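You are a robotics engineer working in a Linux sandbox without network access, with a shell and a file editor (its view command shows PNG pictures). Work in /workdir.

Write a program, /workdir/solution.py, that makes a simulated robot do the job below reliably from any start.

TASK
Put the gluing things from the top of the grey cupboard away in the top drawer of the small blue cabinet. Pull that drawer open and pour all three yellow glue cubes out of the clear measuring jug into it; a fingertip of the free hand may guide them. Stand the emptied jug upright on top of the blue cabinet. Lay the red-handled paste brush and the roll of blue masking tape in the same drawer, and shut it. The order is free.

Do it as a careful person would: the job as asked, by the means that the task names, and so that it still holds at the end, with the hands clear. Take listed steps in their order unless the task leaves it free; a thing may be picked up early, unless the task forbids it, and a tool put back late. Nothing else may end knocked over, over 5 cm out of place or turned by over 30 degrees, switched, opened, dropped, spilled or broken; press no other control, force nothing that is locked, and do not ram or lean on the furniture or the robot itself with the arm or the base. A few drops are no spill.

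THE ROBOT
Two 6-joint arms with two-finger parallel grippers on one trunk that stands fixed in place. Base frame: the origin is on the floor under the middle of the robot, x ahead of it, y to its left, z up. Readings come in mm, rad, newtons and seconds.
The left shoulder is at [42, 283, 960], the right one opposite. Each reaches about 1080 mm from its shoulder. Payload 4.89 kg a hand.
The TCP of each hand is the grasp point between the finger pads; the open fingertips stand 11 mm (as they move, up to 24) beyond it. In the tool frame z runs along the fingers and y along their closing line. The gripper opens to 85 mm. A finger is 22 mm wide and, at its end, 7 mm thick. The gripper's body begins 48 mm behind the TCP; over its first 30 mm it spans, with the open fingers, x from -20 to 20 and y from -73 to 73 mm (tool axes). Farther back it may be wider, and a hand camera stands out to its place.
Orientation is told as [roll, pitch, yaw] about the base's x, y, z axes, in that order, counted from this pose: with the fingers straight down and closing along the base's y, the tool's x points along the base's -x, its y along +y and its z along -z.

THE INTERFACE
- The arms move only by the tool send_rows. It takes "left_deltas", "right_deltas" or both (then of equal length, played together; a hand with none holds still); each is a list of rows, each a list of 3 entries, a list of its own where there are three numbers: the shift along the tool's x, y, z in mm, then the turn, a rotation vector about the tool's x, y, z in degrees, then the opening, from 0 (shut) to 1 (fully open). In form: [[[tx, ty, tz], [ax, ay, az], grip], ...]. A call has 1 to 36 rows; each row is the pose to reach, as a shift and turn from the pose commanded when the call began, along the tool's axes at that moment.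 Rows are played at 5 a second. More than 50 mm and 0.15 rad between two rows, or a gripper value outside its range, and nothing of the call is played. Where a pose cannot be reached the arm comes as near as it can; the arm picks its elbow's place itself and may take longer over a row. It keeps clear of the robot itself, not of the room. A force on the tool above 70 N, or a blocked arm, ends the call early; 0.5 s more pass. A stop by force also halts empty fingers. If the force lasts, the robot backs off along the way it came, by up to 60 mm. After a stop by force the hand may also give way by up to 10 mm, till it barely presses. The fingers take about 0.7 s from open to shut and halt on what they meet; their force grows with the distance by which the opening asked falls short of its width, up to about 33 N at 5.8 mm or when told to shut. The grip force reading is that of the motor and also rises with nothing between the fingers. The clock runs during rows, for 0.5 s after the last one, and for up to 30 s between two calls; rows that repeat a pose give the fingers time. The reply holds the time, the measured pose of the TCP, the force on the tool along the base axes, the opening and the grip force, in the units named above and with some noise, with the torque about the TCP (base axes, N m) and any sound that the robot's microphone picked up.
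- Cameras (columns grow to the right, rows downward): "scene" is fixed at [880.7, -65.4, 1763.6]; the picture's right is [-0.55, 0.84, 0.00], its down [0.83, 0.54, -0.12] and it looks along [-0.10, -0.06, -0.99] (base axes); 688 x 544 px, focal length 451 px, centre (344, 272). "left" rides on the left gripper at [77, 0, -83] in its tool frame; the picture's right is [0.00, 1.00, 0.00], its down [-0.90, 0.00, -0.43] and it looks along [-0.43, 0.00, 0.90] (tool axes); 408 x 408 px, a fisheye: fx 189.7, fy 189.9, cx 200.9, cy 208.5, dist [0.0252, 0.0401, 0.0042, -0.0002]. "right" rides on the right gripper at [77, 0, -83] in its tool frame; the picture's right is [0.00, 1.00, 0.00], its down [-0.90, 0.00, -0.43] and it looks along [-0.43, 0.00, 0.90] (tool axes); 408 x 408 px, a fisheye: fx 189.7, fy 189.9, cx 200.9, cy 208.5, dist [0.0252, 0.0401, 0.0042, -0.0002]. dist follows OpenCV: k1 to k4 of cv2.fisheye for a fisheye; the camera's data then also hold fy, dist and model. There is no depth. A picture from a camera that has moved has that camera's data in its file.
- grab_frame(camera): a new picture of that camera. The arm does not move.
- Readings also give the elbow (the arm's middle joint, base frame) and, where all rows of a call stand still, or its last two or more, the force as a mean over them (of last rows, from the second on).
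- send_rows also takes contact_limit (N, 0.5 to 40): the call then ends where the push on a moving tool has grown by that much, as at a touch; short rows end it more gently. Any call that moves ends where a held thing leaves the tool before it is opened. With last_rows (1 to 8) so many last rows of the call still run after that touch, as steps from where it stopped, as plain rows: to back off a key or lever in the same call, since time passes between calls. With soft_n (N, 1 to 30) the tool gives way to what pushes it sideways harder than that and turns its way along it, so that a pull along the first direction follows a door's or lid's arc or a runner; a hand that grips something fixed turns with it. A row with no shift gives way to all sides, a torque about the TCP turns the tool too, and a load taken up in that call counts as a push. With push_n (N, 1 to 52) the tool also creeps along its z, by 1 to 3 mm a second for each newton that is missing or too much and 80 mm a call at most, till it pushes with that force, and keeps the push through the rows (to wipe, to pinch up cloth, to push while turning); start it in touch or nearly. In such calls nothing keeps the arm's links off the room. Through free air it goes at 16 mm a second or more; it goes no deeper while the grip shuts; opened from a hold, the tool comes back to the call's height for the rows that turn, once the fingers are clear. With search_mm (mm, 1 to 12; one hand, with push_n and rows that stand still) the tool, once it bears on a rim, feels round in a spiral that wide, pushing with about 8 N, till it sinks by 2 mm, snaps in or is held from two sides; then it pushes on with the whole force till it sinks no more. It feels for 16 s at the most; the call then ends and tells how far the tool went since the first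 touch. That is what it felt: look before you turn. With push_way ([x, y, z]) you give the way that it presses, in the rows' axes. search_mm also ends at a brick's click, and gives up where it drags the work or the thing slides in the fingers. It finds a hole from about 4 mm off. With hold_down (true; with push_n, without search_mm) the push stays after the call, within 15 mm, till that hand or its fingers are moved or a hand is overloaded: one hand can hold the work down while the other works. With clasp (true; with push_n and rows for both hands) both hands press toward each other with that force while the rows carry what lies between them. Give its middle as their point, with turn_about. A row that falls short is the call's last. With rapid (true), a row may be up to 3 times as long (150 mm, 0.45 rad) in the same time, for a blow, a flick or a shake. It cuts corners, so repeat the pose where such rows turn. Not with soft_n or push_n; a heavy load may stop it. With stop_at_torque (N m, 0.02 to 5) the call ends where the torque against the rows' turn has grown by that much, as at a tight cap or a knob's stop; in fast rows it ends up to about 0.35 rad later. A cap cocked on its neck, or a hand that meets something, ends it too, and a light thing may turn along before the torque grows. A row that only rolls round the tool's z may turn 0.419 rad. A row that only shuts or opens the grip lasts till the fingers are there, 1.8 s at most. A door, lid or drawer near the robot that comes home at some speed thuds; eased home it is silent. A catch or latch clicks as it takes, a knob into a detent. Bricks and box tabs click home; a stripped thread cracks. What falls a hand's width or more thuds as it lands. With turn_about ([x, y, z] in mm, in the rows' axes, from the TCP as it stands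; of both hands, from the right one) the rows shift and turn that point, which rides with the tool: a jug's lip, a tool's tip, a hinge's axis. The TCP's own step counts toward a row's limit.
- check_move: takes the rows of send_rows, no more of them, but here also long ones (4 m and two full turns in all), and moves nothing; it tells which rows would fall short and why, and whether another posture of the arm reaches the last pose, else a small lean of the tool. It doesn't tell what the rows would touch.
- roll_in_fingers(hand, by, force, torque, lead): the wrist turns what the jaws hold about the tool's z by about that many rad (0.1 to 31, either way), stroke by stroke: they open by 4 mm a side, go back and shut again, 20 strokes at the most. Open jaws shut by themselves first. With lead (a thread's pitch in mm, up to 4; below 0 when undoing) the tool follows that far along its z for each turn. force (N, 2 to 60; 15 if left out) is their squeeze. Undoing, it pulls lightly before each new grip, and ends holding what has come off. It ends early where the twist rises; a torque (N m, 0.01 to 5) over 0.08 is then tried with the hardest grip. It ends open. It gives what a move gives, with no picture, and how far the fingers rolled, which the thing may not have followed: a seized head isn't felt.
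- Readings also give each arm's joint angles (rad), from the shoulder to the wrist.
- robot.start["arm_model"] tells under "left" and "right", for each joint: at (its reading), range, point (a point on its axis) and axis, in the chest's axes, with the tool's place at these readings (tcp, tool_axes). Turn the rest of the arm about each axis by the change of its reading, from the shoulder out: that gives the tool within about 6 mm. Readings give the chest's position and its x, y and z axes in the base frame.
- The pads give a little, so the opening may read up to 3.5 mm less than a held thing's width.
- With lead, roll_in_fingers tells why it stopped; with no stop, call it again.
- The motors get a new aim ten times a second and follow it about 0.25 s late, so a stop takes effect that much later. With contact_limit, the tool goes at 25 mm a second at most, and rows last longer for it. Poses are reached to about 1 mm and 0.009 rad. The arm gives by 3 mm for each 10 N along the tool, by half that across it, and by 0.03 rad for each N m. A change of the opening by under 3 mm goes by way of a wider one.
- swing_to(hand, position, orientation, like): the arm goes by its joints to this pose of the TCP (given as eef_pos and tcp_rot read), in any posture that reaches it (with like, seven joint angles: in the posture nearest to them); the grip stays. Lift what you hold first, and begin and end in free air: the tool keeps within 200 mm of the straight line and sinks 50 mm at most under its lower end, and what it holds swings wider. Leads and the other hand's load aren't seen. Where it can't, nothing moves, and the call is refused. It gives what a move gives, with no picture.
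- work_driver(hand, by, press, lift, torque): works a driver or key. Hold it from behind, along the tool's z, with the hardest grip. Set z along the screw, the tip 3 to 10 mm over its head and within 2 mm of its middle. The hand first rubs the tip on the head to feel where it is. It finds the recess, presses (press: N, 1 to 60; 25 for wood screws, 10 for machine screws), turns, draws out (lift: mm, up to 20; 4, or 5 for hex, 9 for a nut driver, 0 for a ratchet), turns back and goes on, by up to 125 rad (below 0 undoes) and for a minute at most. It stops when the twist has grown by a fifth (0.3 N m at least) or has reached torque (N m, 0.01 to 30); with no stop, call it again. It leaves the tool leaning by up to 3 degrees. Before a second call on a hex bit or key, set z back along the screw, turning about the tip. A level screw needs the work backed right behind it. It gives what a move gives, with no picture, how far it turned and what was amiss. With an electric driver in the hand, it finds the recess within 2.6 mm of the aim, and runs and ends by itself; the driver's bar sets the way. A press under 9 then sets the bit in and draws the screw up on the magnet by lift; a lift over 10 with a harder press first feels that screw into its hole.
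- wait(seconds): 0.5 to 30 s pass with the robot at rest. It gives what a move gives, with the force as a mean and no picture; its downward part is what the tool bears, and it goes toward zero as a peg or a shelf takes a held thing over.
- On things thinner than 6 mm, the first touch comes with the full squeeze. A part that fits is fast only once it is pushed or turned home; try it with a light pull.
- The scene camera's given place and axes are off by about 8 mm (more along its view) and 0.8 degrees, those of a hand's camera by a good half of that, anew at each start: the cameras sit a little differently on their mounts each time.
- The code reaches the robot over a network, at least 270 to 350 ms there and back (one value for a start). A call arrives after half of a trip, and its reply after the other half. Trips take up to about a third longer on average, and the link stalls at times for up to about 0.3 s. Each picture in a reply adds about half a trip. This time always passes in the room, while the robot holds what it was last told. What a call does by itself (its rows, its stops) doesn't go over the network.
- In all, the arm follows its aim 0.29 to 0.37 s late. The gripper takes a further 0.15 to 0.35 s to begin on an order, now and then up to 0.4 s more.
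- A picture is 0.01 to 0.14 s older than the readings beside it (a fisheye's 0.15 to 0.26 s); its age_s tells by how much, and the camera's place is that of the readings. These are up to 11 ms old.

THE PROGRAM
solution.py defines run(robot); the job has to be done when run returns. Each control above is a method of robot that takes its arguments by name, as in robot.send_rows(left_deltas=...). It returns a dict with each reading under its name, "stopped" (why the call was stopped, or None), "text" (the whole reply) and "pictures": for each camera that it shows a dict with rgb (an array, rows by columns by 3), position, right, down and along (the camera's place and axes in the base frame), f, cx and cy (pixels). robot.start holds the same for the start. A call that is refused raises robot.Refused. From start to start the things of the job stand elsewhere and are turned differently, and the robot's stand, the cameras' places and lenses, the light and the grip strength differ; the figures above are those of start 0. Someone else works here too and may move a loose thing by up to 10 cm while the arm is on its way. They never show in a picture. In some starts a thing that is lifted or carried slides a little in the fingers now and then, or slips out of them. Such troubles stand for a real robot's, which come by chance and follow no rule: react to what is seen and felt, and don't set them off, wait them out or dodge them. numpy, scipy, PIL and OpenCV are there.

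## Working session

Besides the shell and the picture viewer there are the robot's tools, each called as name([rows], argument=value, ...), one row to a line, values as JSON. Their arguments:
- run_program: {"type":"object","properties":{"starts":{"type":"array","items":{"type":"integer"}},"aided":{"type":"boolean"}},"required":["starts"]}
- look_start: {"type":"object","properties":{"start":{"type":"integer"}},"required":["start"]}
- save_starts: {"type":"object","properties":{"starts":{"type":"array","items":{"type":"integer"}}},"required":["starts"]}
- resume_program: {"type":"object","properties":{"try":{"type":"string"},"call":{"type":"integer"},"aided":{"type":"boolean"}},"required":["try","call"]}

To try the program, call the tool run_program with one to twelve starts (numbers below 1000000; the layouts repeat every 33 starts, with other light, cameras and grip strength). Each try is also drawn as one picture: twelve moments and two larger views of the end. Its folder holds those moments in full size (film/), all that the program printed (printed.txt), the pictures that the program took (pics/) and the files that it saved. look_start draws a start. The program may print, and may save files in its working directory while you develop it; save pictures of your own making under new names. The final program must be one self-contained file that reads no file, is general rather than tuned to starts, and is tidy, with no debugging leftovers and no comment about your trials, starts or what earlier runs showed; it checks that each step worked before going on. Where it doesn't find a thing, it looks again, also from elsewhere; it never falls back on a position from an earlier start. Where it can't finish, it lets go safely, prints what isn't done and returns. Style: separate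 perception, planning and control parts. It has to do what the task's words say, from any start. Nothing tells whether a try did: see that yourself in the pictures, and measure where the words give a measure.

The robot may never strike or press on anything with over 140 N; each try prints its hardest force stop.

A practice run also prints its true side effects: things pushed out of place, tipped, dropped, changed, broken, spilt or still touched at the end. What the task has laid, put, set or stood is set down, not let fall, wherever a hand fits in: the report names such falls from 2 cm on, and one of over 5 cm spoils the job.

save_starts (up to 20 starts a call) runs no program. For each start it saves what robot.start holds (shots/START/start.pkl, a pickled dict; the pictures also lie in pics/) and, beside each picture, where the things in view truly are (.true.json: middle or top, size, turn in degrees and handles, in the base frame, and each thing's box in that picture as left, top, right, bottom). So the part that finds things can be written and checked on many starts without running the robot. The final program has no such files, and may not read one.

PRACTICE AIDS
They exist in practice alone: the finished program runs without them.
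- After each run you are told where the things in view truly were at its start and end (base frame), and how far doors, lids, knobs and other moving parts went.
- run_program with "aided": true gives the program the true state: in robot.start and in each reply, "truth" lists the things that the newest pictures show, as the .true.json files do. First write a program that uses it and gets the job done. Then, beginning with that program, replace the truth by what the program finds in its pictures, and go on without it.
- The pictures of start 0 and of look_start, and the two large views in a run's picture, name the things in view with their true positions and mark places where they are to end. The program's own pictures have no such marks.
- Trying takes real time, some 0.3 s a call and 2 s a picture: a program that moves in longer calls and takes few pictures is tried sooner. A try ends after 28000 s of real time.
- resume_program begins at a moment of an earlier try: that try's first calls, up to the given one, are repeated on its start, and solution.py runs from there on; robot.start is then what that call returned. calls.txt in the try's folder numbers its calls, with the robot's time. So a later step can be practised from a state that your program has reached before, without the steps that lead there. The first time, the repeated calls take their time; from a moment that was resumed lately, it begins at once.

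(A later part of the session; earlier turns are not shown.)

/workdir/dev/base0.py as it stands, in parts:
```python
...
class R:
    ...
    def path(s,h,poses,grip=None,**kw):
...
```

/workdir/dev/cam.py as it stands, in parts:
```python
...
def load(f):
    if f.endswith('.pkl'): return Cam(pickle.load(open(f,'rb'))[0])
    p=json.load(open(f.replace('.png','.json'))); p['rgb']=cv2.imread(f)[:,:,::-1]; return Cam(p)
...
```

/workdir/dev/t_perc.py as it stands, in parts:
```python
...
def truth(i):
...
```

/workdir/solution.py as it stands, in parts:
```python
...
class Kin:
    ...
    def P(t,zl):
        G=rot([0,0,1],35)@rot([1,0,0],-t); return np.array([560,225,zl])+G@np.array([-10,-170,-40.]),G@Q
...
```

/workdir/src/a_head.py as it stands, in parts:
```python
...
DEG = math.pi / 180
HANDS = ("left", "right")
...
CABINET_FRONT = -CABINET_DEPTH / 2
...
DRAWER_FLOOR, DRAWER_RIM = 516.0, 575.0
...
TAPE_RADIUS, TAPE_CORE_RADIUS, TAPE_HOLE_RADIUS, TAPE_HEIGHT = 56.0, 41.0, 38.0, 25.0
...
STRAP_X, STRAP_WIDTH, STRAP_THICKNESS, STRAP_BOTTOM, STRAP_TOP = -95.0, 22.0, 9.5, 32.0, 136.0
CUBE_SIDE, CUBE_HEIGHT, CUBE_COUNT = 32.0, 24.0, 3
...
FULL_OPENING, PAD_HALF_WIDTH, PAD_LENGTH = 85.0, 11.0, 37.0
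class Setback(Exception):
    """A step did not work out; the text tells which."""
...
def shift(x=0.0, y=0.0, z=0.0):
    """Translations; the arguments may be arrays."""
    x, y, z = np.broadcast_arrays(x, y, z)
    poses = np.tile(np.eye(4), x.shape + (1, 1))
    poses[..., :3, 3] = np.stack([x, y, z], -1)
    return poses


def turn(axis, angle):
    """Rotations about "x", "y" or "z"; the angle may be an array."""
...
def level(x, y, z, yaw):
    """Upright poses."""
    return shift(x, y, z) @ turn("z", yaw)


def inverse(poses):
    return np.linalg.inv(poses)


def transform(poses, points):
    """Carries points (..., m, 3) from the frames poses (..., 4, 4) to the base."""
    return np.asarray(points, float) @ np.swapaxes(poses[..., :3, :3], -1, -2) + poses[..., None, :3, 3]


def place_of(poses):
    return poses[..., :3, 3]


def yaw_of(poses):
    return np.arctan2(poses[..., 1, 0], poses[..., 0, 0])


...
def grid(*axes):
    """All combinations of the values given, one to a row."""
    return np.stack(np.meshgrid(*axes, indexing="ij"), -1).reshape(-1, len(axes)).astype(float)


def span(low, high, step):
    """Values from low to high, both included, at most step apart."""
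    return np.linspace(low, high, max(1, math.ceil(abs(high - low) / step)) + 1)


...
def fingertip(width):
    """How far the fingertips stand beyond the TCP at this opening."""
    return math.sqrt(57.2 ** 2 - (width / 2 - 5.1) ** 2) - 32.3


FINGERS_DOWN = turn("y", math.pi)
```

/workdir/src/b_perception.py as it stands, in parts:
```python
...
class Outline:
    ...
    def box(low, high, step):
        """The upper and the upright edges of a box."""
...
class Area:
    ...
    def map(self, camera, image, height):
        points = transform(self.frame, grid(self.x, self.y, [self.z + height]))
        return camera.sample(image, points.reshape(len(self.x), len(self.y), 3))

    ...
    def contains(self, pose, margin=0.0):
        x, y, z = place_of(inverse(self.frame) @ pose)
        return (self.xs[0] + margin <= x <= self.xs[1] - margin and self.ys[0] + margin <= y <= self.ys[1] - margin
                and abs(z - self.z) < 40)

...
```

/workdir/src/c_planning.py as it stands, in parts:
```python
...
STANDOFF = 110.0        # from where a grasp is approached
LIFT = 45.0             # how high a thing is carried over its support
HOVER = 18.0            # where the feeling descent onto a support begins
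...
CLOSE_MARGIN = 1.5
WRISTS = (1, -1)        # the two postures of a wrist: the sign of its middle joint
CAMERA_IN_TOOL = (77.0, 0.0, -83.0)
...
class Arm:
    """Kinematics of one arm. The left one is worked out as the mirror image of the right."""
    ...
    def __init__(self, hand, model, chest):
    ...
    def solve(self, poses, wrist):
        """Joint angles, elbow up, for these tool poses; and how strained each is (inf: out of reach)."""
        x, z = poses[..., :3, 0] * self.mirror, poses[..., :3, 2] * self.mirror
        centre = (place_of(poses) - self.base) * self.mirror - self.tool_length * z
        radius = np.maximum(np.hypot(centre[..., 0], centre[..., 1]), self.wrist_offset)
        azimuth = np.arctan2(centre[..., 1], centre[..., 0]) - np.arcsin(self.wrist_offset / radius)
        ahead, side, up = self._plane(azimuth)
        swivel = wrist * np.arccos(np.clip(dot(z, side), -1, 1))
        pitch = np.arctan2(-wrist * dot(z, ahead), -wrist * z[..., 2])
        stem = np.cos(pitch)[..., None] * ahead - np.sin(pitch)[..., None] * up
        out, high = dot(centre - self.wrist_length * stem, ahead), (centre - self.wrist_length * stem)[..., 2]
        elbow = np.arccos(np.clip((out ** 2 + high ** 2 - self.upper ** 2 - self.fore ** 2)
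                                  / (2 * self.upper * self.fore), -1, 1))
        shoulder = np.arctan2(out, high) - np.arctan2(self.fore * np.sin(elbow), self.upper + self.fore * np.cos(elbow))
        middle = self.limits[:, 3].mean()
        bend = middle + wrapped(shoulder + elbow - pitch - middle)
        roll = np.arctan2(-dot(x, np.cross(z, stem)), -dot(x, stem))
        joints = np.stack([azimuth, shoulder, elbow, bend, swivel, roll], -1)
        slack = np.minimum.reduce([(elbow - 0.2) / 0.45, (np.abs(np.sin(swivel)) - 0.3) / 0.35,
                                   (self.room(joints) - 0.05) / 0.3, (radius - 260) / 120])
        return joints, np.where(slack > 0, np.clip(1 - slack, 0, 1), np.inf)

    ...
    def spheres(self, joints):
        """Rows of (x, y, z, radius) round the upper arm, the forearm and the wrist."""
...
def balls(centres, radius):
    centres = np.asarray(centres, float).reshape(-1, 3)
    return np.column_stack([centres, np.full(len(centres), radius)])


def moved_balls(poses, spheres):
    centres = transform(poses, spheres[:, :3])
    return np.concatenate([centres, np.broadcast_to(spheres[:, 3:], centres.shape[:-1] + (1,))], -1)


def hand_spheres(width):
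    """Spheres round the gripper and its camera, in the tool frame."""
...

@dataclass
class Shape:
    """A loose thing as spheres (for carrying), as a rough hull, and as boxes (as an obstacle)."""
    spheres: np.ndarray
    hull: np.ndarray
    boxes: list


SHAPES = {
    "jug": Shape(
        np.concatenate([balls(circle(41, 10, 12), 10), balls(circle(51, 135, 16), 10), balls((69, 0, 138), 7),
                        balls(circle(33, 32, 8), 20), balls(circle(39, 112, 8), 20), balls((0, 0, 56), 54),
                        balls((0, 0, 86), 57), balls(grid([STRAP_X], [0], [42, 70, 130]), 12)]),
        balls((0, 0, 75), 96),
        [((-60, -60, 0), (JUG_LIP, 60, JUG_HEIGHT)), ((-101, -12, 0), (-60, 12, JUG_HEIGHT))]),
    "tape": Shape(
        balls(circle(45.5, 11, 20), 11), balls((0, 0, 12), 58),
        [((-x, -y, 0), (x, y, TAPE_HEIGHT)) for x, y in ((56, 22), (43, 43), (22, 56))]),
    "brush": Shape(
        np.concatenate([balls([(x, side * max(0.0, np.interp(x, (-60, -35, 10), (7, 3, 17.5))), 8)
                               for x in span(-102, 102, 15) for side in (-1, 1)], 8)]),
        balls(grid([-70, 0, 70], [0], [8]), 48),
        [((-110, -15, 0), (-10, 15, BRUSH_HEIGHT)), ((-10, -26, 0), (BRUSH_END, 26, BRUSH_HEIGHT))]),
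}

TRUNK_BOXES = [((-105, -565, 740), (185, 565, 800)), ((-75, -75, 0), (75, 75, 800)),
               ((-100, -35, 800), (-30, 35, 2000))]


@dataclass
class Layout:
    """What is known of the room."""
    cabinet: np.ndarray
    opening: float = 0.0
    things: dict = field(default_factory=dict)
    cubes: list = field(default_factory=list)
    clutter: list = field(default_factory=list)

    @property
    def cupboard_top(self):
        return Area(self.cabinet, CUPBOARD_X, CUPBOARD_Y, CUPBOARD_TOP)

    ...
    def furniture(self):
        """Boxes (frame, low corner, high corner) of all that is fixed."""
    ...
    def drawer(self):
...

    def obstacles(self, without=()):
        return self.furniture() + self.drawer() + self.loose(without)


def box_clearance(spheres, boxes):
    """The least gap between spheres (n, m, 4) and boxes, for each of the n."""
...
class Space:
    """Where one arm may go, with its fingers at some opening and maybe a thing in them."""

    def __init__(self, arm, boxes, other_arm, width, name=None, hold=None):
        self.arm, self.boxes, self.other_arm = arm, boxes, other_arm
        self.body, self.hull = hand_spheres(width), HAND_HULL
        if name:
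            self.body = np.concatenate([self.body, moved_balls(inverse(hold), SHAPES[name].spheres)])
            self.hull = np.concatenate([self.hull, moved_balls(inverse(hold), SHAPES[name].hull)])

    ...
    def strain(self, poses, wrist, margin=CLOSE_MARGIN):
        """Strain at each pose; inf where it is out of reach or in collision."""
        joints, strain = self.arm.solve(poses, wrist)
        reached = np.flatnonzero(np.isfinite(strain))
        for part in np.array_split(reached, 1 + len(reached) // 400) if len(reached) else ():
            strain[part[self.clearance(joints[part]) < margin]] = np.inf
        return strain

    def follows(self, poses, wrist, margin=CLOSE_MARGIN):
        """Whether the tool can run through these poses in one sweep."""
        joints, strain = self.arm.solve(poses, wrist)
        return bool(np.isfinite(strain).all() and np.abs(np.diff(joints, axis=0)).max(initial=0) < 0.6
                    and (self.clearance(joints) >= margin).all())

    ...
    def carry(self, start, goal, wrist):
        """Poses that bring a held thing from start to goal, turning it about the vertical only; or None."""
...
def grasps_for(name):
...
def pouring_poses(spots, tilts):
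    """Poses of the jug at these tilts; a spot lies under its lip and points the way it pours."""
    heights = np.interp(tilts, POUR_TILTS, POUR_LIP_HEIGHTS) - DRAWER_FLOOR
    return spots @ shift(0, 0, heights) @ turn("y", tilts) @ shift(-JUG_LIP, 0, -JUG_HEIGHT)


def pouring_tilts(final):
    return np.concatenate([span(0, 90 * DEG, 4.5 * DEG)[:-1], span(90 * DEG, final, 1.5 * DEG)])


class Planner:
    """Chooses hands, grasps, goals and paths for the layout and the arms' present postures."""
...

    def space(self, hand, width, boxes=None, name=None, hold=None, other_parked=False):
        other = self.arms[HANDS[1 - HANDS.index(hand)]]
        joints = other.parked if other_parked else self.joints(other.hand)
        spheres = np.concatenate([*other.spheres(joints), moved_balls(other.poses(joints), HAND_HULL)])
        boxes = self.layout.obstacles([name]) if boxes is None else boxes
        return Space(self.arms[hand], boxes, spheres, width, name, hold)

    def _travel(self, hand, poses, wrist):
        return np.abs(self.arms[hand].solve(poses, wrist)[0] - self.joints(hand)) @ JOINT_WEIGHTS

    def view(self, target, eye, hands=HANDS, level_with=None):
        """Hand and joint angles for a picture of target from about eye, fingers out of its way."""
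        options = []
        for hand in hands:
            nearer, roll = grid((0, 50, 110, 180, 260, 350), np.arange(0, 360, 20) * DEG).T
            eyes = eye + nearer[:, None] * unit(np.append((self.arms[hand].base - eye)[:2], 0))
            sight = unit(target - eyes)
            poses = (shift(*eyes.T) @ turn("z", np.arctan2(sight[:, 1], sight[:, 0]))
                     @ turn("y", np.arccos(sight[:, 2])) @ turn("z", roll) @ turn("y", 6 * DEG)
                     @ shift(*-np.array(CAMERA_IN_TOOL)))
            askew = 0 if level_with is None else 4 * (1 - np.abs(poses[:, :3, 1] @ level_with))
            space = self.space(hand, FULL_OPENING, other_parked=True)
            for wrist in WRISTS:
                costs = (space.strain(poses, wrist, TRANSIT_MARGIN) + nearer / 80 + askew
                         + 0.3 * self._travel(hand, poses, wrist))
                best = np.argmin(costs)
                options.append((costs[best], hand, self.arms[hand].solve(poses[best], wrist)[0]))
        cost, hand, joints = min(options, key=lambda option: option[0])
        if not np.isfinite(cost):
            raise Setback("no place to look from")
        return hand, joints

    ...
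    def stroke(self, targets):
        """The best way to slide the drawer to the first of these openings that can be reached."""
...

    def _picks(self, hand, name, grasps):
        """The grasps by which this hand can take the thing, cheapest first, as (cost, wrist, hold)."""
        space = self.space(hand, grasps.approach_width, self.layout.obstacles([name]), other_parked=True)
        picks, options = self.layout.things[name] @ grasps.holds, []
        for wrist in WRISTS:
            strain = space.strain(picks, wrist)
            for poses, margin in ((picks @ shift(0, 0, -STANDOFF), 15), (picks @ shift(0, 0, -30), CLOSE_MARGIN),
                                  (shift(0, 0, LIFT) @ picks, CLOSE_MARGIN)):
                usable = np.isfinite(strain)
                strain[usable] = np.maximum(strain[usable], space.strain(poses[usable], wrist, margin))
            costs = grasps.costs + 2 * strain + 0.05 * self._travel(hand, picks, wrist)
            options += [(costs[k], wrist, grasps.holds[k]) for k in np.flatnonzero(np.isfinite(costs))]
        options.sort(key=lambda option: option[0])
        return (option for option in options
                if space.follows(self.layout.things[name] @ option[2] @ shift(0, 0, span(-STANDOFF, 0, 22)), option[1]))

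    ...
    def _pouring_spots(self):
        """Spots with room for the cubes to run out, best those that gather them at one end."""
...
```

View /workdir/dev/m.png

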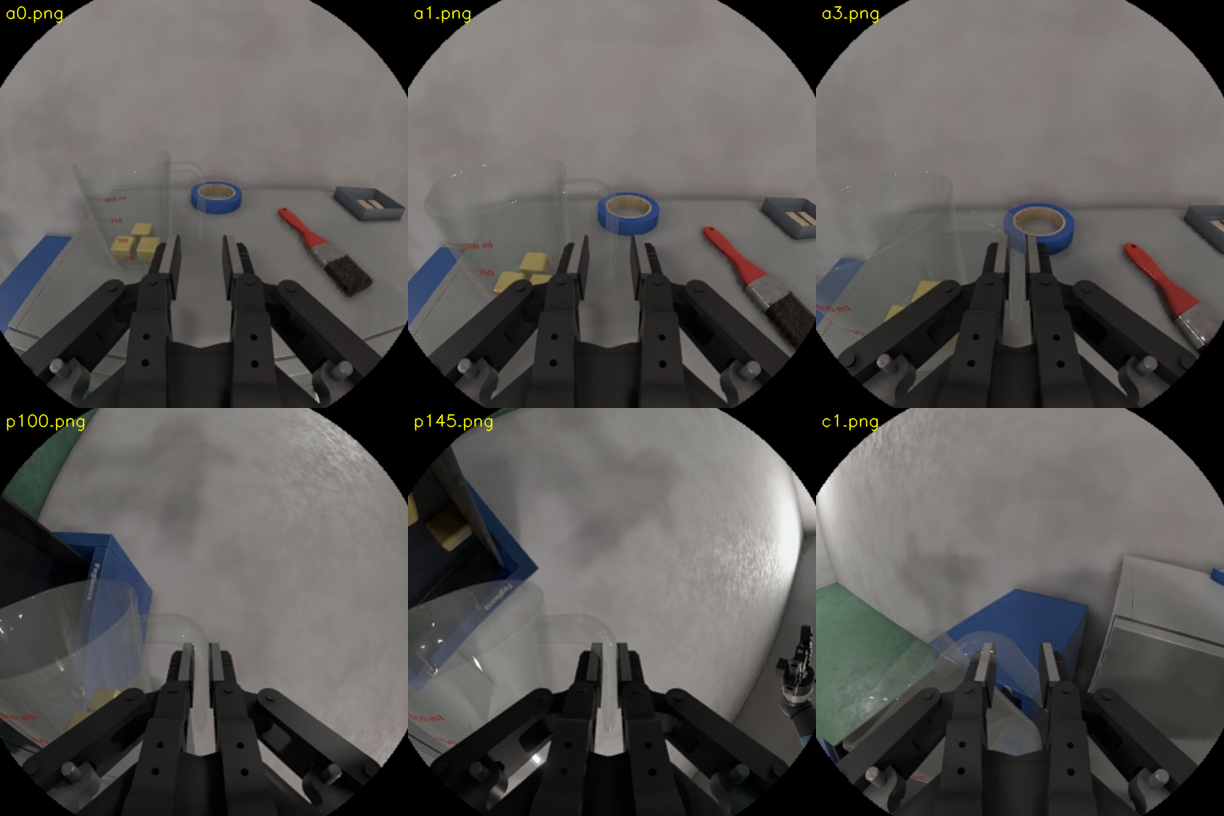

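```bash
cd /workdir && cat > dev/t_dbg.py <<'EOF'
import sys,glob,pickle,json,time; sys.path.insert(0,'dev')
from t_perc import *
exec(open('src/c_planning.py').read())
np.set_printoptions(precision=2,suppress=True,linewidth=200)
for i,op in ((9,300),(31,300),(24,240),(24,280),(5,280),(27,280)):
    d=pickle.load(open(f'shots/{i}/start.pkl','rb')); T=truth(i)
    arms={h:Arm(h,d['arm_model'][h],np.array(d['chest position'])) for h in HANDS}
    L=Layout(T['cab'],things={k:T[k] for k in('jug','tape','brush')}); P=Planner(arms,L,lambda h:arms[h].parked)
    L.opening=op
    g=grasps_for('jug'); spots,costs=P._pouring_spots()
    print(i,op,len(spots),[(h,len(list(P._picks(h,'jug',g)))) for h in HANDS])
    for h in HANDS:
      for w in WRISTS:
        for k,hold in enumerate(g.holds):
            sp=P.space(h,9.5,None,'jug',hold,True)
            key=pouring_poses(spots[:,None],np.array([0,80,108,135])*DEG)@hold
            ok=np.isfinite(arms[h].solve(key,w)[1].max(-1)); n=[ok.sum()]; idx=np.flatnonzero(ok)
            for c in (3,2,0):
                idx=idx[np.isfinite(sp.strain(key[idx,c],w,10))]; n.append(len(idx))
            if len(idx): 
                m=sum(sp.follows(pouring_poses(spots[j],pouring_tilts(135*DEG))@hold,w,8) for j in idx[:20])
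                print('   ',h,w,k,[int(x) for x in n],m,sorted({int(round(yaw_of(inverse(L.cabinet)@spots[j])/DEG)) for j in idx}))
EOF
python3 dev/t_dbg.py
```

```text
9 300 988 [('left', 0), ('right', 0)]
    left 1 0 [134, 37, 37, 37] 20 [-135, -120, -105, -90]
    left 1 2 [125, 36, 34, 34] 20 [-135, -120, -105, -90]
    left 1 3 [67, 24, 24, 24] 20 [-135, -120, -105]
    left 1 4 [102, 27, 25, 25] 19 [-150, -135, -120, -105]
    left 1 5 [88, 18, 16, 16] 15 [-150, -135, -120, -105]
    left 1 6 [131, 76, 57, 30] 19 [45, 60, 75, 90, 105]
    left 1 8 [106, 56, 43, 18] 14 [60, 75, 120]
    left 1 9 [24, 15, 13, 9] 0 [60, 120]
    left 1 10 [82, 39, 34, 5] 2 [75, 135]
    left 1 11 [49, 10, 10, 3] 0 [135]
    left -1 1 [191, 154, 144, 144] 20 [-135, -120, -105, -90, -75, -60, -45]
    left -1 2 [56, 27, 27, 27] 20 [-135, -120, -105]
    left -1 3 [163, 101, 96, 96] 20 [-135, -120, -105, -90, -75, -60]
    left -1 4 [77, 35, 35, 35] 20 [-120, -105]
    left -1 5 [135, 70, 69, 69] 20 [-120, -105, -90, -75, -60]
    left -1 7 [179, 145, 136, 90] 20 [45, 60, 75, 90, 105]
    left -1 8 [38, 26, 24, 23] 0 [45, 60]
    left -1 9 [138, 97, 93, 60] 20 [45, 60, 75, 90, 105]
    left -1 10 [58, 45, 41, 28] 0 [60]
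    left -1 11 [117, 73, 69, 52] 20 [60, 75, 90]
    right 1 1 [303, 161, 131, 50] 20 [105, 120, 135, 150, 165]
    right 1 2 [185, 38, 29, 29] 0 [-165, 165, 180]
    right 1 3 [303, 96, 74, 27] 20 [105, 120, 135, 150, 165, 180]
    right 1 4 [240, 9, 9, 9] 0 [150, 165]
    right 1 5 [267, 67, 52, 27] 20 [-165, 105, 135, 150, 165, 180]
    right 1 7 [311, 113, 64, 51] 12 [-75, -60, 0, 15, 30, 45]
    right 1 8 [160, 32, 24, 24] 20 [30, 45, 60]
    right 1 9 [262, 60, 28, 12] 9 [15, 30, 45]
    right 1 10 [192, 6, 2, 1] 1 [45]
    right -1 1 [171, 115, 99, 65] 16 [-60, -45, -30, -15]
    right -1 2 [123, 59, 56, 45] 20 [-90, -75, -60, -45]
    right -1 3 [209, 103, 89, 47] 19 [-60, -45, -30, -15]
    right -1 4 [186, 64, 62, 62] 20 [-90, -75, -60, -45]
    right -1 5 [237, 73, 63, 28] 20 [-60, -45, -30]
    right -1 7 [153, 115, 49, 21] 18 [105, 120, 135, 150, 165]
    right -1 8 [127, 101, 41, 13] 12 [150, 165]
    right -1 9 [156, 93, 48, 21] 20 [105, 135, 150, 165]
    right -1 10 [236, 120, 50, 18] 18 [-165, 135, 150, 165]
    right -1 11 [254, 69, 36, 19] 19 [-165, 120, 135, 150, 165]
31 300 988 [('left', 0), ('right', 0)]
    left 1 0 [150, 21, 21, 21] 20 [-120, -105, -90]
    left 1 2 [138, 1, 1, 1] 1 [-90]
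    left 1 6 [156, 73, 45, 11] 9 [45, 60, 75]
    left 1 8 [130, 44, 22, 14] 12 [60, 75]
    left 1 9 [73, 31, 16, 13] 0 [60]
    left -1 1 [225, 165, 146, 145] 20 [-135, -120, -105, -90, -75, -60, -45]
    left -1 2 [129, 72, 64, 64] 20 [-135, -120, -105]
    left -1 3 [229, 121, 106, 106] 20 [-135, -120, -105, -90, -75, -60, -45]
    left -1 4 [133, 65, 61, 61] 20 [-135, -120, -105, -90]
    left -1 5 [186, 70, 66, 66] 20 [-135, -120, -105, -90, -75, -60]
    left -1 7 [209, 160, 142, 54] 20 [45, 60, 75, 90, 105, 120]
    left -1 8 [89, 66, 57, 27] 1 [60, 135]
    left -1 9 [179, 117, 108, 41] 20 [60, 75, 90, 105]
    left -1 10 [90, 63, 55, 13] 2 [30, 60, 120, 135]
    left -1 11 [150, 77, 69, 40] 15 [30, 60, 75, 90, 120]
    right 1 1 [272, 160, 123, 45] 20 [120, 135, 150, 165, 180]
    right 1 2 [181, 32, 18, 18] 0 [-165, -150, 180]
    right 1 3 [281, 85, 64, 22] 20 [-165, 105, 120, 135, 150, 165, 180]
    right 1 4 [240, 4, 4, 4] 0 [165, 180]
    right 1 5 [253, 56, 45, 25] 20 [-165, -150, 165, 180]
    right 1 7 [256, 108, 70, 59] 17 [-75, -60, 0, 15, 30, 45, 60]
    right 1 8 [141, 21, 19, 14] 14 [45, 60]
    right 1 9 [229, 46, 26, 15] 14 [15, 30, 45]
    right -1 1 [195, 87, 68, 29] 9 [-45, -30]
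    right -1 2 [129, 50, 49, 43] 20 [-75, -60, -45]
    right -1 3 [232, 70, 59, 18] 16 [-45, -30]
    right -1 4 [202, 50, 43, 43] 20 [-75, -60, -45, -30]
    right -1 5 [258, 50, 43, 13] 13 [-45, -30]
    right -1 7 [166, 129, 52, 19] 15 [105, 120, 135, 150, 165]
    right -1 8 [113, 84, 22, 1] 1 [165]
    right -1 9 [164, 86, 34, 10] 10 [135, 150, 165]
    right -1 10 [233, 90, 26, 14] 12 [-165, -150, 150]
    right -1 11 [264, 47, 14, 8] 8 [-165, 135, 150]
24 240 646 [('left', 2), ('right', 5)]
    left 1 0 [33, 32, 5, 5] 0 [165]
    left 1 1 [377, 128, 50, 31] 20 [120, 135, 150, 165]
    left 1 2 [196, 96, 37, 29] 0 [120, 135, 150, 165]
    left 1 3 [372, 93, 35, 27] 18 [120, 135, 150, 165]
    left 1 4 [261, 61, 25, 24] 0 [120, 135, 150, 165]
    left 1 5 [369, 55, 22, 21] 18 [120, 135, 150, 165]
    left 1 7 [337, 65, 18, 11] 11 [-105, -90]
    left 1 8 [127, 7, 4, 2] 2 [-15]
    left -1 2 [217, 51, 6, 6] 4 [135]
    left -1 3 [99, 51, 6, 6] 0 [135]
    left -1 4 [212, 46, 13, 13] 6 [120, 135]
    left -1 5 [149, 44, 12, 12] 0 [120, 135]
    left -1 8 [152, 3, 3, 3] 0 [-15]
    right -1 10 [112, 31, 5, 2] 2 [-165]
    right -1 11 [163, 14, 5, 2] 2 [-165]
24 280 874 [('left', 2), ('right', 5)]
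    left 1 0 [43, 42, 15, 15] 0 [165]
    left 1 1 [515, 208, 114, 73] 20 [105, 120, 135, 150, 165]
    left 1 2 [269, 142, 73, 62] 0 [105, 120, 135, 150, 165]
    left 1 3 [511, 137, 68, 57] 20 [105, 120, 135, 150, 165]
    left 1 4 [351, 99, 59, 51] 0 [105, 120, 135, 150, 165]
    left 1 5 [501, 92, 52, 44] 20 [105, 120, 135, 150, 165]
    left 1 7 [453, 110, 46, 28] 20 [-105, -90, -75]
    left 1 8 [185, 21, 11, 3] 2 [-150, -15]
    left 1 10 [252, 17, 8, 4] 0 [-165, -150]
    left 1 11 [397, 22, 12, 1] 1 [-165]
    left -1 2 [296, 63, 10, 10] 6 [135]
    left -1 3 [122, 63, 10, 10] 0 [135]
    left -1 4 [297, 66, 26, 26] 12 [120, 135]
    left -1 5 [195, 65, 25, 25] 0 [120, 135]
    left -1 8 [234, 3, 3, 3] 0 [-15]
    right -1 10 [164, 36, 11, 5] 5 [-165]
5 280 874 [('left', 0), ('right', 5)]
    left 1 0 [45, 45, 21, 21] 0 [150, 165]
    left 1 1 [421, 170, 101, 67] 19 [105, 120, 135, 150, 165]
    left 1 2 [243, 120, 66, 56] 0 [105, 120, 135, 150, 165]
    left 1 3 [404, 117, 63, 53] 19 [105, 120, 135, 150, 165]
    left 1 4 [294, 78, 45, 41] 0 [105, 120, 135, 150]
    left 1 5 [374, 70, 44, 40] 20 [105, 120, 135, 150]
    left 1 7 [384, 108, 57, 28] 20 [-105, -90, -75]
    left 1 8 [196, 39, 28, 20] 19 [-150, -15]
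    left 1 10 [256, 1, 1, 1] 0 [-150]
    left 1 11 [330, 23, 12, 3] 3 [-165]
    left -1 1 [56, 45, 6, 3] 2 [-105]
    left -1 2 [183, 57, 26, 26] 11 [135, 150]
    left -1 3 [135, 52, 24, 24] 0 [135, 150]
    left -1 4 [216, 28, 20, 20] 13 [120, 135, 150]
    left -1 5 [193, 23, 19, 19] 0 [120, 135, 150]
    left -1 7 [88, 33, 26, 3] 0 [90]
    left -1 8 [133, 12, 12, 11] 3 [-15, 90]
    left -1 10 [164, 4, 4, 3] 3 [75]
    left -1 11 [181, 16, 16, 3] 3 [75]
    right -1 7 [217, 109, 32, 5] 3 [90, 105]
    right -1 9 [222, 50, 11, 1] 1 [90]
    right -1 10 [172, 55, 12, 4] 4 [-165]
    right -1 11 [227, 22, 10, 3] 3 [-165]
27 280 874 [('left', 0), ('right', 5)]
    left 1 0 [45, 45, 21, 21] 0 [150, 165]
    left 1 1 [420, 169, 101, 67] 19 [105, 120, 135, 150, 165]
    left 1 2 [243, 120, 66, 56] 0 [105, 120, 135, 150, 165]
    left 1 3 [404, 117, 63, 53] 19 [105, 120, 135, 150, 165]
    left 1 4 [294, 78, 45, 41] 0 [105, 120, 135, 150]
    left 1 5 [374, 70, 44, 40] 20 [105, 120, 135, 150]
    left 1 7 [384, 108, 57, 28] 20 [-105, -90, -75]
    left 1 8 [196, 39, 28, 20] 19 [-150, -15]
    left 1 10 [256, 1, 1, 1] 0 [-150]
    left 1 11 [330, 23, 12, 3] 3 [-165]
    left -1 1 [55, 44, 6, 3] 2 [-105]
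    left -1 2 [184, 58, 27, 27] 11 [135, 150]
    left -1 3 [136, 52, 24, 24] 0 [135, 150]
    left -1 4 [217, 28, 20, 20] 13 [120, 135, 150]
    left -1 5 [194, 23, 19, 19] 0 [120, 135, 150]
    left -1 7 [88, 33, 26, 3] 0 [90]
    left -1 8 [132, 12, 12, 11] 3 [-15, 90]
    left -1 10 [163, 4, 4, 3] 3 [75]
    left -1 11 [181, 16, 16, 3] 3 [75]
    right -1 7 [217, 109, 32, 5] 3 [90, 105]
    right -1 9 [222, 49, 11, 1] 1 [90]
    right -1 10 [172, 55, 12, 4] 4 [-165]
    right -1 11 [227, 22, 10, 3] 3 [-165]
```

```bash
cd /workdir && python3 - <<'EOF'
s=open('src/c_planning.py').read()
s=s.replace("(radius - 260) / 120])","(radius - 215) / 150])")
a=s.index('@dataclass\nclass Grasps'); b=s.index('@dataclass\nclass Stroke')
s=s[:a]+'''@dataclass
class Grasps:
    """Ways to hold a thing: tool poses in its frame with their costs, and the openings that go with them."""
    name: str
    holds: np.ndarray
    costs: np.ndarray
    approach_width: float
    width: float
    release_width: float
    from_above: bool = True

    def leaving(self, tool):
        """The way of the opened hand off the thing."""
        way = span(0, STANDOFF + 20, 18)
        return shift(0, 0, way) @ tool if self.from_above else tool @ shift(0, 0, -0.8 * way)


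def pinches(anchors, tip_height, width, leans, skews):
    """Pinches from above at anchor poses (closing along y), with the fingertips at this height; and their costs."""
    index, flip, lean, skew = grid(range(len(anchors)), (0, math.pi), np.array(leans) * DEG, np.array(skews) * DEG).T
    anchors = anchors[index.astype(int)]
    attitude = turn("z", flip) @ turn("y", lean) @ turn("x", skew) @ FINGERS_DOWN
    corners = grid([-PAD_HALF_WIDTH, PAD_HALF_WIDTH], [-width / 2 - 7, width / 2 + 7], [fingertip(width)])
    tcp_height = tip_height - transform(attitude, corners)[..., 2].min(-1)
    back = (tcp_height - anchors[:, 2, 3]) / -attitude[:, 2, 2]
    return anchors @ attitude @ shift(0, 0, -back), np.abs(lean) / (30 * DEG) + np.abs(skew) / (12 * DEG)


def strap_pinches():
    """Pinches across the jug's handle from its side, rolled to make up for the jug's sag; and their costs."""
    side, pitch, roll = grid((1, -1), np.array([3, 12, 22]) * DEG, (0, math.pi)).T
    holds = (shift(STRAP_X, 0, 104) @ turn("y", -2 * DEG) @ turn("z", side * math.pi / 2)
             @ turn("y", pitch - math.pi / 2) @ FINGERS_DOWN @ turn("z", roll) @ shift(0, 0, -10))
    return holds, pitch / (30 * DEG)


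LEANS = (0, 12, -12, 24, -24, 35, -35, 45, -45, 52, -52)
TAPE_TURNS = turn("z", np.arange(0, 360, 18) * DEG)
TAPE_WALL = Grasps("tape", *pinches(shift([0], (TAPE_RADIUS + TAPE_HOLE_RADIUS) / 2, 13), 3, 18, LEANS, (0, 10, -10)),
                   approach_width=48, width=18, release_width=32)
BRUSH_FERRULE = Grasps("brush", *pinches(shift([34], 0, 10), 3, 50, LEANS, (0, 5, -5)),
                       approach_width=78, width=50, release_width=62)
JUG_STRAP = Grasps("jug", *strap_pinches(), approach_width=28, width=STRAP_THICKNESS, release_width=28,
                   from_above=False)
JUG_RIM = Grasps("jug", *pinches(turn("z", np.array([0, 25, -25, 180, 155, 205]) * DEG) @ shift(0, 58, 132),
                                 114, 3, (0, 15, -15, 30, -30), [0]), approach_width=36, width=3, release_width=26)
FOR_RELAY = {"tape": TAPE_WALL, "brush": BRUSH_FERRULE, "jug": JUG_RIM}


@dataclass
class Goals:
    """Poses at which a thing may be set down, with their costs; crowded ones may lie on other things."""
    poses: np.ndarray
    costs: np.ndarray
    crowded: bool = False

    @property
    def hover(self):
        """The height at which the feeling descent begins."""
        return HOVER + CUBE_SIDE * self.crowded


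@dataclass
class Grip:
    """One hand's way of holding a thing: the posture of its wrist and the tool's pose in the thing's frame."""
    hand: str
    wrist: int
    grasps: Grasps
    hold: np.ndarray


@dataclass
class Transfer:
    """A grip, the pose of the thing for which it is meant, and what the whole way to the goal costs."""
    grip: Grip
    thing: np.ndarray
    cost: float


'''+s[b:]
a=s.index('    def _picks(self')
s=s[:a]+'''    def _pick_strain(self, hand, wrist, grasps, tools):
        """Strain of coming to each of these tool poses and lifting from it."""
        space = self.space(hand, grasps.approach_width, self.layout.obstacles([grasps.name]), other_parked=True)
        stages = ((tools, CLOSE_MARGIN), (tools @ shift(0, 0, -STANDOFF), 15),
                  (tools @ shift(0, 0, -30), CLOSE_MARGIN), (shift(0, 0, LIFT) @ tools, CLOSE_MARGIN))
        strain = np.max([space.arm.solve(poses, wrist)[1] for poses, _ in stages], axis=0)
        for poses, margin in stages:
            usable = np.isfinite(strain)
            strain[usable] = np.maximum(strain[usable], space.strain(poses[usable], wrist, margin))
        return strain

    def approaches(self, grip, thing):
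        """Whether the hand can run in straight to take the thing at this pose."""
        space = self.space(grip.hand, grip.grasps.approach_width, self.layout.obstacles([grip.grasps.name]),
                           other_parked=True)
        return space.follows(thing @ grip.hold @ shift(0, 0, span(-STANDOFF, 0, 22)), grip.wrist)

    def _picks(self, grasps, things):
        """For each grip that can take the thing at one of these poses: (cost, grip, best pose), cheapest first."""
        options, tools = [], (things @ grasps.holds[:, None]).reshape(-1, 4, 4)
        for hand, wrist in itertools.product(HANDS, WRISTS):
            costs = 2 * self._pick_strain(hand, wrist, grasps, tools) + 0.05 * self._travel(hand, tools, wrist)
            for hold, row in zip(grasps.holds, costs.reshape(-1, len(things)) + grasps.costs[:, None]):
                if np.isfinite(row.min()):
                    options.append((row.min(), Grip(hand, wrist, grasps, hold), things[np.argmin(row)]))
        return sorted(options, key=lambda option: option[0])

    def placement(self, grip, start, goals, other_parked=False):
        """The cheapest goal to which the thing can be carried from start, as (cost, goal, path); or None."""
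        grasps, tools = grip.grasps, goals.poses @ grip.hold
        costs = (goals.costs + 2 * self.arms[grip.hand].solve(tools, grip.wrist)[1]
                 + 0.1 * np.abs(yaw_of(tools @ inverse(start))))
        order = np.argsort(costs)[:min(1500, np.isfinite(costs).sum())]
        boxes = self.layout.obstacles([grasps.name], contents=not goals.crowded)
        order = order[box_clearance(moved_balls(tools[order], hand_spheres(grasps.release_width)), boxes)
                      >= CLOSE_MARGIN][:100]
        empty = self.space(grip.hand, grasps.release_width, boxes, other_parked=other_parked)
        loaded = self.space(grip.hand, grasps.width, self.layout.obstacles([grasps.name]), grip, other_parked)
        for k in order[np.isfinite(empty.strain(tools[order], grip.wrist))][:4]:
            if empty.follows(grasps.leaving(tools[k]), grip.wrist):
                path = loaded.carry(start, shift(0, 0, goals.hover) @ tools[k], grip.wrist)
                if path is not None:
                    return costs[k], goals.poses[k], path
        return None

    def pouring(self, grip, start, other_parked=False):
        """The best spot to pour at, as (cost, spot, path from start to the upright pose there); or None."""
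        spots, costs = self._pouring_spots()
        space = self.space(grip.hand, STRAP_THICKNESS, self.layout.obstacles(["jug"]), grip, other_parked)
        key_poses = pouring_poses(spots[:, None], np.array([0, 80 * DEG, 108 * DEG, FULL_TILT])) @ grip.hold
        costs = costs + 2 * space.arm.solve(key_poses, grip.wrist)[1].max(-1)
        order = np.argsort(costs)[:np.isfinite(costs).sum()]
        for column in (3, 2, 0):
            order = order[np.isfinite(space.strain(key_poses[order, column], grip.wrist, 10))]
        for k in order[:6]:
            poses = pouring_poses(spots[k], pouring_tilts(FULL_TILT)) @ grip.hold
            if space.follows(poses, grip.wrist, 8):
                path = space.carry(start, poses[0], grip.wrist)
                if path is not None:
                    return costs[k], spots[k], path
        return None

    def _pouring_spots(self):
        """Spots with room for the cubes to run out, best those that gather them at one end."""
        floor = self.layout.drawer_floor
        low, high = np.array([floor.xs[0], floor.ys[0]]), np.array([CABINET_FRONT, floor.ys[1]])
        x, y, yaw = grid(span(low[0] + 55, high[0] - 55, 20), span(low[1] + 55, high[1] - 55, 22),
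                         np.arange(0, 360, 15) * DEG).T
        lips, ways = np.column_stack([x, y]), np.column_stack([np.cos(yaw), np.sin(yaw)]) + 1e-9
        run = np.maximum((low - lips) / ways, (high - lips) / ways).min(-1)
        rests = np.clip(lips + 100 * ways, low + 20, high - 20)
        costs = np.maximum(125 - run, 0) / 25 + 1.5 - np.abs(rests[:, 0] - (low[0] + high[0]) / 2) / 90
        costs += 0.4 - np.abs(rests[:, 1]) / 200
        return (self.layout.cabinet @ level(x, y, DRAWER_FLOOR, yaw))[run > 95], costs[run > 95]

    def _delivery_cost(self, grip, thing, goals, pour):
        """What it costs to bring the thing from this pose to a goal, pouring on the way if asked."""
        start, cost = shift(0, 0, LIFT) @ thing @ grip.hold, 0.0
        if pour:
            pouring = self.pouring(grip, start, True)
            if pouring is None:
                return math.inf
            cost, start = pouring[0], pouring[2][-1]
        placement = self.placement(grip, start, goals, True)
        return cost + placement[0] if placement else math.inf

    def transfer(self, grasps, goals, pour=False):
        """The best way to take a thing and bring it to one of the goals; or None."""
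        thing, best = self.layout.things[grasps.name], Transfer(None, None, math.inf)
        things = thing @ TAPE_TURNS if grasps is TAPE_WALL else thing[None]
        for cost, grip, pose in self._picks(grasps, things)[:TRIED_GRIPS] if len(goals.poses) else ():
            if cost + goals.costs.min() > best.cost - 0.3:
                break
            if self.approaches(grip, pose):
                cost += self._delivery_cost(grip, pose, goals, pour)
                if cost < best.cost:
                    best = Transfer(grip, pose, cost)
        return best if best.grip else None

    def relay_goals(self, grasps, goals, pour=False):
        """Free places on the cupboard from which the thing can be brought to the goals."""
        area = self.layout.cupboard_top
        area.ys = (area.ys[1] - 480, area.ys[1])
        poses, room = self._places(grasps.name, area, 80, 45, range(0, 360, 15), self.layout.obstacles([grasps.name]))
        ends = transform(inverse(area.frame) @ poses, SHAPES[grasps.name].spheres[:, :3] * (grasps.name == "brush"))
        poses = poses[(room > 28) & (ends[..., 0].min(-1) > area.xs[0] + 20) & (ends[..., 1].max(-1) < area.ys[1] - 20)]
        costs = np.full(len(poses), np.inf)
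        for k in np.argsort(grasps.costs, kind="stable")[:TRIED_GRIPS] if len(goals.poses) else ():
            for hand, wrist in itertools.product(HANDS, WRISTS):
                if grasps.costs[k] + goals.costs.min() > costs.min() - 0.3:
                    continue
                picks = grasps.costs[k] + 2 * self._pick_strain(hand, wrist, grasps, poses @ grasps.holds[k])
                if picks.min() < costs.min():
                    grip = Grip(hand, wrist, grasps, grasps.holds[k])
                    costs = np.minimum(costs, picks + self._delivery_cost(grip, poses[np.argmin(picks)], goals, pour))
        return Goals(poses[np.isfinite(costs)], costs[np.isfinite(costs)])

    def _places(self, name, area, margin, step, yaws, boxes):
        """Poses of a thing on an area, and the room round it at each, the area itself left aside."""
        x, y, yaw = grid(span(area.xs[0] + margin, area.xs[1] - margin, step),
                         span(area.ys[0] + margin, area.ys[1] - margin, step), np.array(yaws) * DEG).T
        poses = area.frame @ level(x, y, area.z, yaw)
        standing = [box for box in boxes if box[0][2, 3] + box[2][2] > area.z + 1]
        return poses, box_clearance(moved_balls(poses, SHAPES[name].spheres), standing)

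    def cabinet_goals(self):
        """Where the jug may stand on the cabinet: best in the middle."""
        area = self.layout.cabinet_top
        poses, room = self._places("jug", area, 76, 25, range(0, 360, 12), self.layout.obstacles(["jug"]))
        costs = np.linalg.norm(place_of(inverse(area.frame) @ poses)[:, :2], axis=1) / 90
        return Goals(poses[room > 15], costs[room > 15])

    def drawer_goals(self, name, crowded=False):
        """Where a thing may lie in the open part of the drawer; the brush is to leave room for the tape."""
        area = self.layout.drawer_floor
        area.xs = (area.xs[0], CABINET_FRONT)
        yaws = [0] if name == "tape" else [side + yaw for side in (0, 180) for yaw in range(-42, 43, 6)]
        poses, room = self._places(name, area, TAPE_RADIUS + 5, 8, yaws, self.layout.obstacles([name]))
        walls = self._places(name, area, TAPE_RADIUS + 5, 8, yaws, self.layout.obstacles([name], contents=False))[1]
        usable = (walls if crowded else room) > 4
        poses, costs = poses[usable], np.maximum(14 - room[usable], 0) / 10
        if name == "tape":
            return Goals((poses[:, None] @ TAPE_TURNS).reshape(-1, 4, 4), np.repeat(costs, len(TAPE_TURNS)), crowded)
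        rolls, room = self._places("tape", area, TAPE_RADIUS + 8, 9, [0], self.layout.obstacles(["tape", name]))
        if (room > 6).any() and len(poses):
            rolls = balls(transform(inverse(poses), place_of(rolls[room > 6])), TAPE_RADIUS)
            left = box_clearance(rolls[:, None], [(np.eye(4), *box) for box in SHAPES[name].boxes])
            costs += np.clip(14 - left.reshape(len(poses), -1).max(-1), 0, 20) / 8
        return Goals(poses, costs, crowded)

    def delivery(self, grasps, choices, pour=False, may_relay=True):
        """The next transfer toward the first choice of goals that can be reached, and that transfer's own goals."""
        for goals in choices:
            direct = self.transfer(grasps, goals, pour)
            if may_relay and (direct is None or direct.cost > RELAY_COST + 2):
                stations = self.relay_goals(grasps, goals, pour)
                relay = self.transfer(FOR_RELAY[grasps.name], stations)
                if relay and (direct is None or relay.cost + RELAY_COST < direct.cost):
                    return relay, stations
            if direct:
                return direct, goals
        raise Setback(f"no way to move the {grasps.name} was found")
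'''
s=s.replace('''    def space(self, hand, width, boxes=None, name=None, hold=None, other_parked=False):''','''    def space(self, hand, width, boxes, grip=None, other_parked=False):''')
s=s.replace('''        boxes = self.layout.obstacles([name]) if boxes is None else boxes
        return Space(self.arms[hand], boxes, spheres, width, name, hold)''','''        return Space(self.arms[hand], boxes, spheres, width, grip)''')
s=s.replace('''space = self.space(hand, FULL_OPENING, other_parked=True)''','''space = self.space(hand, FULL_OPENING, self.layout.obstacles(), other_parked=True)''')
s=s.replace('''    def __init__(self, arm, boxes, other_arm, width, name=None, hold=None):''','''    def __init__(self, arm, boxes, other_arm, width, grip=None):''')
s=s.replace('''        if name:
            self.body = np.concatenate([self.body, moved_balls(inverse(hold), SHAPES[name].spheres)])
            self.hull = np.concatenate([self.hull, moved_balls(inverse(hold), SHAPES[name].hull)])''','''        if grip:
            shape = SHAPES[grip.grasps.name]
            self.body = np.concatenate([self.body, moved_balls(inverse(grip.hold), shape.spheres)])
            self.hull = np.concatenate([self.hull, moved_balls(inverse(grip.hold), shape.hull)])''')
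s=s.replace('''    def obstacles(self, without=()):
        return self.furniture() + self.drawer() + self.loose(without)''','''    def obstacles(self, without=(), contents=True):
        """All boxes, but those of the things named and, if so asked, of the drawer's contents."""
        loose = [box for box in self.loose(without) if contents or box[0][2, 3] > DRAWER_RIM]
        return self.furniture() + self.drawer() + loose''')
s=s.replace('''WRISTS = (1, -1) ''','''TRIED_GRIPS = 24
RELAY_COST = 3.0        # of setting a thing down once more on its way
FULL_TILT = 135 * DEG
WRISTS = (1, -1) ''')
open('src/c_planning.py','w').write(s)
EOF
cat > dev/t_plan.py <<'EOF'
import sys,glob,pickle,json,time; sys.path.insert(0,'dev')
from t_perc import *
exec(open('src/c_planning.py').read())
for i in map(int,sys.argv[1:]):
    d=pickle.load(open(f'shots/{i%100}/start.pkl','rb')); T=truth(i%100); t0=time.time(); rng=np.random.default_rng(i)
    arms={h:Arm(h,d['arm_model'][h],np.array(d['chest position'])) for h in HANDS}
    L=Layout(T['cab'],things={k:T[k] for k in('jug','tape','brush')}); P=Planner(arms,L,lambda h:arms[h].parked)
    if i>=100:
        for k in L.things:
            for _ in range(100):
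                a=rng.uniform(0,7); p=shift(100*math.cos(a),100*math.sin(a))@L.things[k]@turn('z',rng.uniform(-.5,.5))
                st=[b for b in L.obstacles([k]) if b[0][2,3]+b[2][2]>801]
                if L.cupboard_top.contains(p,70) and box_clearance(moved_balls(p[None],SHAPES[k].spheres),st)[0]>10: L.things[k]=p; break
    s=P.stroke((300,280,260,240)); L.opening=s.opening
    o=f"{i} drw {s.hand[0]}{s.wrist:+d} {s.opening} {time.time()-t0:.0f}s"
    for G in (JUG_STRAP,BRUSH_FERRULE,TAPE_WALL):
        name=G.name; t0=time.time(); o+=f" | {name}"
        for leg in range(3):
            ch=[P.cabinet_goals()] if name=='jug' else [P.drawer_goals(name,c) for c in (False,True)]
            try: t,goals=P.delivery(G,ch,name=='jug',leg<2)
            except Setback as x: o+=' NONE'; break
            final=any(goals is c for c in ch); g=t.grip; start=shift(0,0,LIFT)@t.thing@g.hold
            o+=f" {g.hand[0]}{g.wrist:+d} c{t.cost:.1f} l{math.degrees(math.acos(-g.hold[2,2])):.0f}"
            if final and name=='jug':
                _,spot,path=P.pouring(g,start); start=path[-1]; f=L.drawer_floor; e=inverse(L.cabinet)@spot; o+=f" pour({e[0,3]:.0f},{e[1,3]:.0f},{yaw_of(e)/DEG:.0f})"
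            _,goal,path=P.placement(g,start,goals); L.things[name]=goal; e=inverse(L.cabinet)@goal
            o+=f" ({e[0,3]:.0f},{e[1,3]:.0f},{yaw_of(e)/DEG:.0f})"+(' CROWDED' if goals.crowded else '')
            if final and name=='jug':
                for k in range(3):
                    c=(inverse(L.cabinet)@spot@shift(rng.uniform(60,140),(k-1)*36))[:2,3]
                    L.cubes.append(L.cabinet@shift(np.clip(c[0],f.xs[0]+18,f.xs[1]),np.clip(c[1],-82,82),DRAWER_FLOOR))
            if final: break
            o+=' >'
        o+=f" {time.time()-t0:.0f}s"
    print(o,flush=True)
EOF
export OMP_NUM_THREADS=1 OPENBLAS_NUM_THREADS=1; (timeout 560 python3 dev/t_plan.py 9 24 0 15 1 2 3 4 5 6 7 8 10 11 12 13 14 > dev/o1.txt 2>&1 &) ; timeout 560 python3 dev/t_plan.py 31 25 26 16 28 17 18 19 20 21 22 23 27 29 30 32 > dev/o2.txt 2>&1; sleep 5; cat dev/o1.txt dev/o2.txt
```

```text
9 drw r-1 300 0s | jug r+1 c1.3 l0 (-8,-338,-105) > r-1 c1.1 l87 pour(-294,45,-45) (-0,0,-60) 3s | brush NONE 36s | tape r+1 c0.1 l0 (-370,-8,36) 1s
24 drw l-1 240 3s | jug r+1 c2.3 l0 (-96,-298,-45) > l+1 c2.2 l87 pour(-351,27,-105) (0,-21,-36) 5s | brush r+1 c2.7 l0 (-316,8,-36) 0s | tape r+1 c3.3 l0 (-301,-39,90) CROWDED 1s
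0 drw l-1 300 0s | jug r-1 c1.3 l78 pour(-372,27,150) (-25,-21,96) 1s | brush r+1 c0.2 l0 (-362,0,-144) 1s | tape r+1 c1.6 l24 (-269,-31,90) 0s
15 drw l+1 300 0s | jug l+1 c3.2 l68 pour(-391,9,15) (0,0,48) 1s | brush r+1 c6.6 l45 (-140,-378,105) > l+1 c3.3 l13 (-331,-8,138) 2s | tape r+1 c6.1 l36 (-346,-31,90) CROWDED 1s
1 drw l-1 300 0s | jug r-1 c0.9 l87 pour(-372,27,150) (0,21,84) 1s | brush r+1 c0.2 l0 (-362,8,-150) 1s | tape r+1 c0.7 l0 (-269,-31,72) 0s
2 drw l-1 300 0s | jug r-1 c1.4 l78 pour(-391,9,135) (-50,0,108) 1s | brush r+1 c0.1 l0 (-346,-39,162) 1s | tape NONE 32s
3 drw l-1 300 0s | jug r-1 c1.5 l78 pour(-352,27,150) (-25,-21,96) 1s | brush r+1 c0.2 l0 (-370,0,-144) 1s | tape r+1 c0.3 l0 (-269,-31,72) 0s
4 drw l-1 300 0s | jug r-1 c0.8 l87 pour(-391,9,135) (0,21,84) 0s | brush r+1 c0.8 l12 (-323,23,-24) 1s | tape r+1 c1.2 l24 (-416,-31,0) 0s
5 drw l-1 300 1s | jug r-1 c3.1 l87 pour(-274,-27,90) (0,21,84) 1s | brush r+1 c0.1 l0 (-331,-23,24) 1s | tape r+1 c0.5 l0 (-416,31,-54) 0s
31 drw r-1 300 0s | jug r+1 c1.3 l0 (81,-618,-120) > r-1 c1.1 l87 pour(-294,45,-45) (-0,0,-60) 4s | brush r+1 c0.7 l0 (-308,8,-138) 1s | tape NONE 34s
25 drw r-1 300 0s | jug r-1 c3.4 l68 pour(-372,27,150) (-0,0,96) 1s | brush r+1 c0.2 l0 (-377,0,36) 1s | tape r+1 c0.9 l0 (-269,-31,-18) 0s
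26 drw r-1 300 0s | jug r-1 c1.1 l87 pour(-274,-27,90) (-0,-0,84) 0s | brush r+1 c3.0 l24 (-331,-39,6) 1s | tape l+1 c1.8 l12 (-416,31,-126) 0s
16 drw l-1 300 0s | jug l-1 c1.6 l87 pour(-294,-27,75) (0,0,72) 1s | brush r+1 c1.4 l24 (-354,-39,18) 1s | tape r+1 c1.4 l24 (-416,31,180) 0s
28 drw l-1 300 0s | jug r+1 c1.5 l15 (-140,-338,90) > l-1 c1.1 l87 pour(-294,-27,75) (0,0,72) 3s | brush r+1 c1.5 l12 (-315,-16,-150) 1s | tape r+1 c2.4 l45 (-416,31,126) 0s
17 drw l-1 300 0s | jug r-1 c1.7 l87 pour(-391,9,135) (-99,-21,84) 1s | brush r+1 c0.3 l0 (-354,-39,162) 1s | tape r+1 c0.4 l0 (-284,31,108) 0s
18 drw l-1 300 0s | jug r-1 c1.1 l87 pour(-372,27,150) (0,21,84) 1s | brush r+1 c0.3 l0 (-362,0,-144) 1s | tape NONE 33s
19 drw r-1 300 0s | jug r-1 c1.7 l87 pour(-372,27,150) (0,0,72) 1s | brush r+1 c0.7 l12 (-370,8,-144) 1s | tape r+1 c0.7 l12 (-277,-31,54) 0s
20 drw l-1 300 1s | jug r-1 c0.9 l87 pour(-372,27,150) (0,0,84) 1s | brush r+1 c0.4 l0 (-377,0,36) 1s | tape r+1 c1.4 l12 (-269,-31,90) 0s
21 drw l-1 300 0s | jug l-1 c1.9 l87 pour(-294,-27,75) (0,0,72) 2s | brush r+1 c0.4 l0 (-315,-23,-156) 1s | tape r+1 c1.8 l24 (-416,31,162) 0s
22 drw l-1 300 0s | jug r-1 c1.0 l78 pour(-372,27,150) (0,0,96) 1s | brush r+1 c0.3 l0 (-377,0,36) 1s | tape r+1 c1.4 l12 (-269,-31,90) 0s
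23 drw l-1 300 0s | jug r-1 c1.3 l78 pour(-372,27,150) (-25,-21,96) 2s | brush r+1 c0.3 l0 (-377,0,36) 1s | tape r+1 c0.9 l0 (-269,-31,90) 0s
27 drw l-1 300 1s | jug r-1 c2.3 l87 pour(-274,-27,90) (0,21,84) 1s | brush r+1 c0.2 l0 (-354,-39,12) 1s | tape r+1 c0.7 l0 (-416,31,162) 0s
29 drw l-1 300 0s | jug r-1 c1.0 l78 pour(-372,27,150) (0,0,96) 1s | brush r+1 c0.2 l0 (-370,0,-144) 1s | tape r+1 c0.6 l0 (-269,-31,90) 0s
30 drw l-1 300 0s | jug l+1 c2.4 l68 pour(-313,45,15) (0,0,60) 2s | brush r+1 c0.7 l0 (-377,8,-138) 1s | tape r+1 c1.0 l0 (-292,-31,126) 0s
32 drw l-1 300 0s | jug r-1 c1.7 l87 pour(-391,9,135) (-99,-21,84) 1s | brush r+1 c1.0 l12 (-323,39,-162) 1s | tape r+1 c2.3 l35 (-277,-39,72) 0s
```

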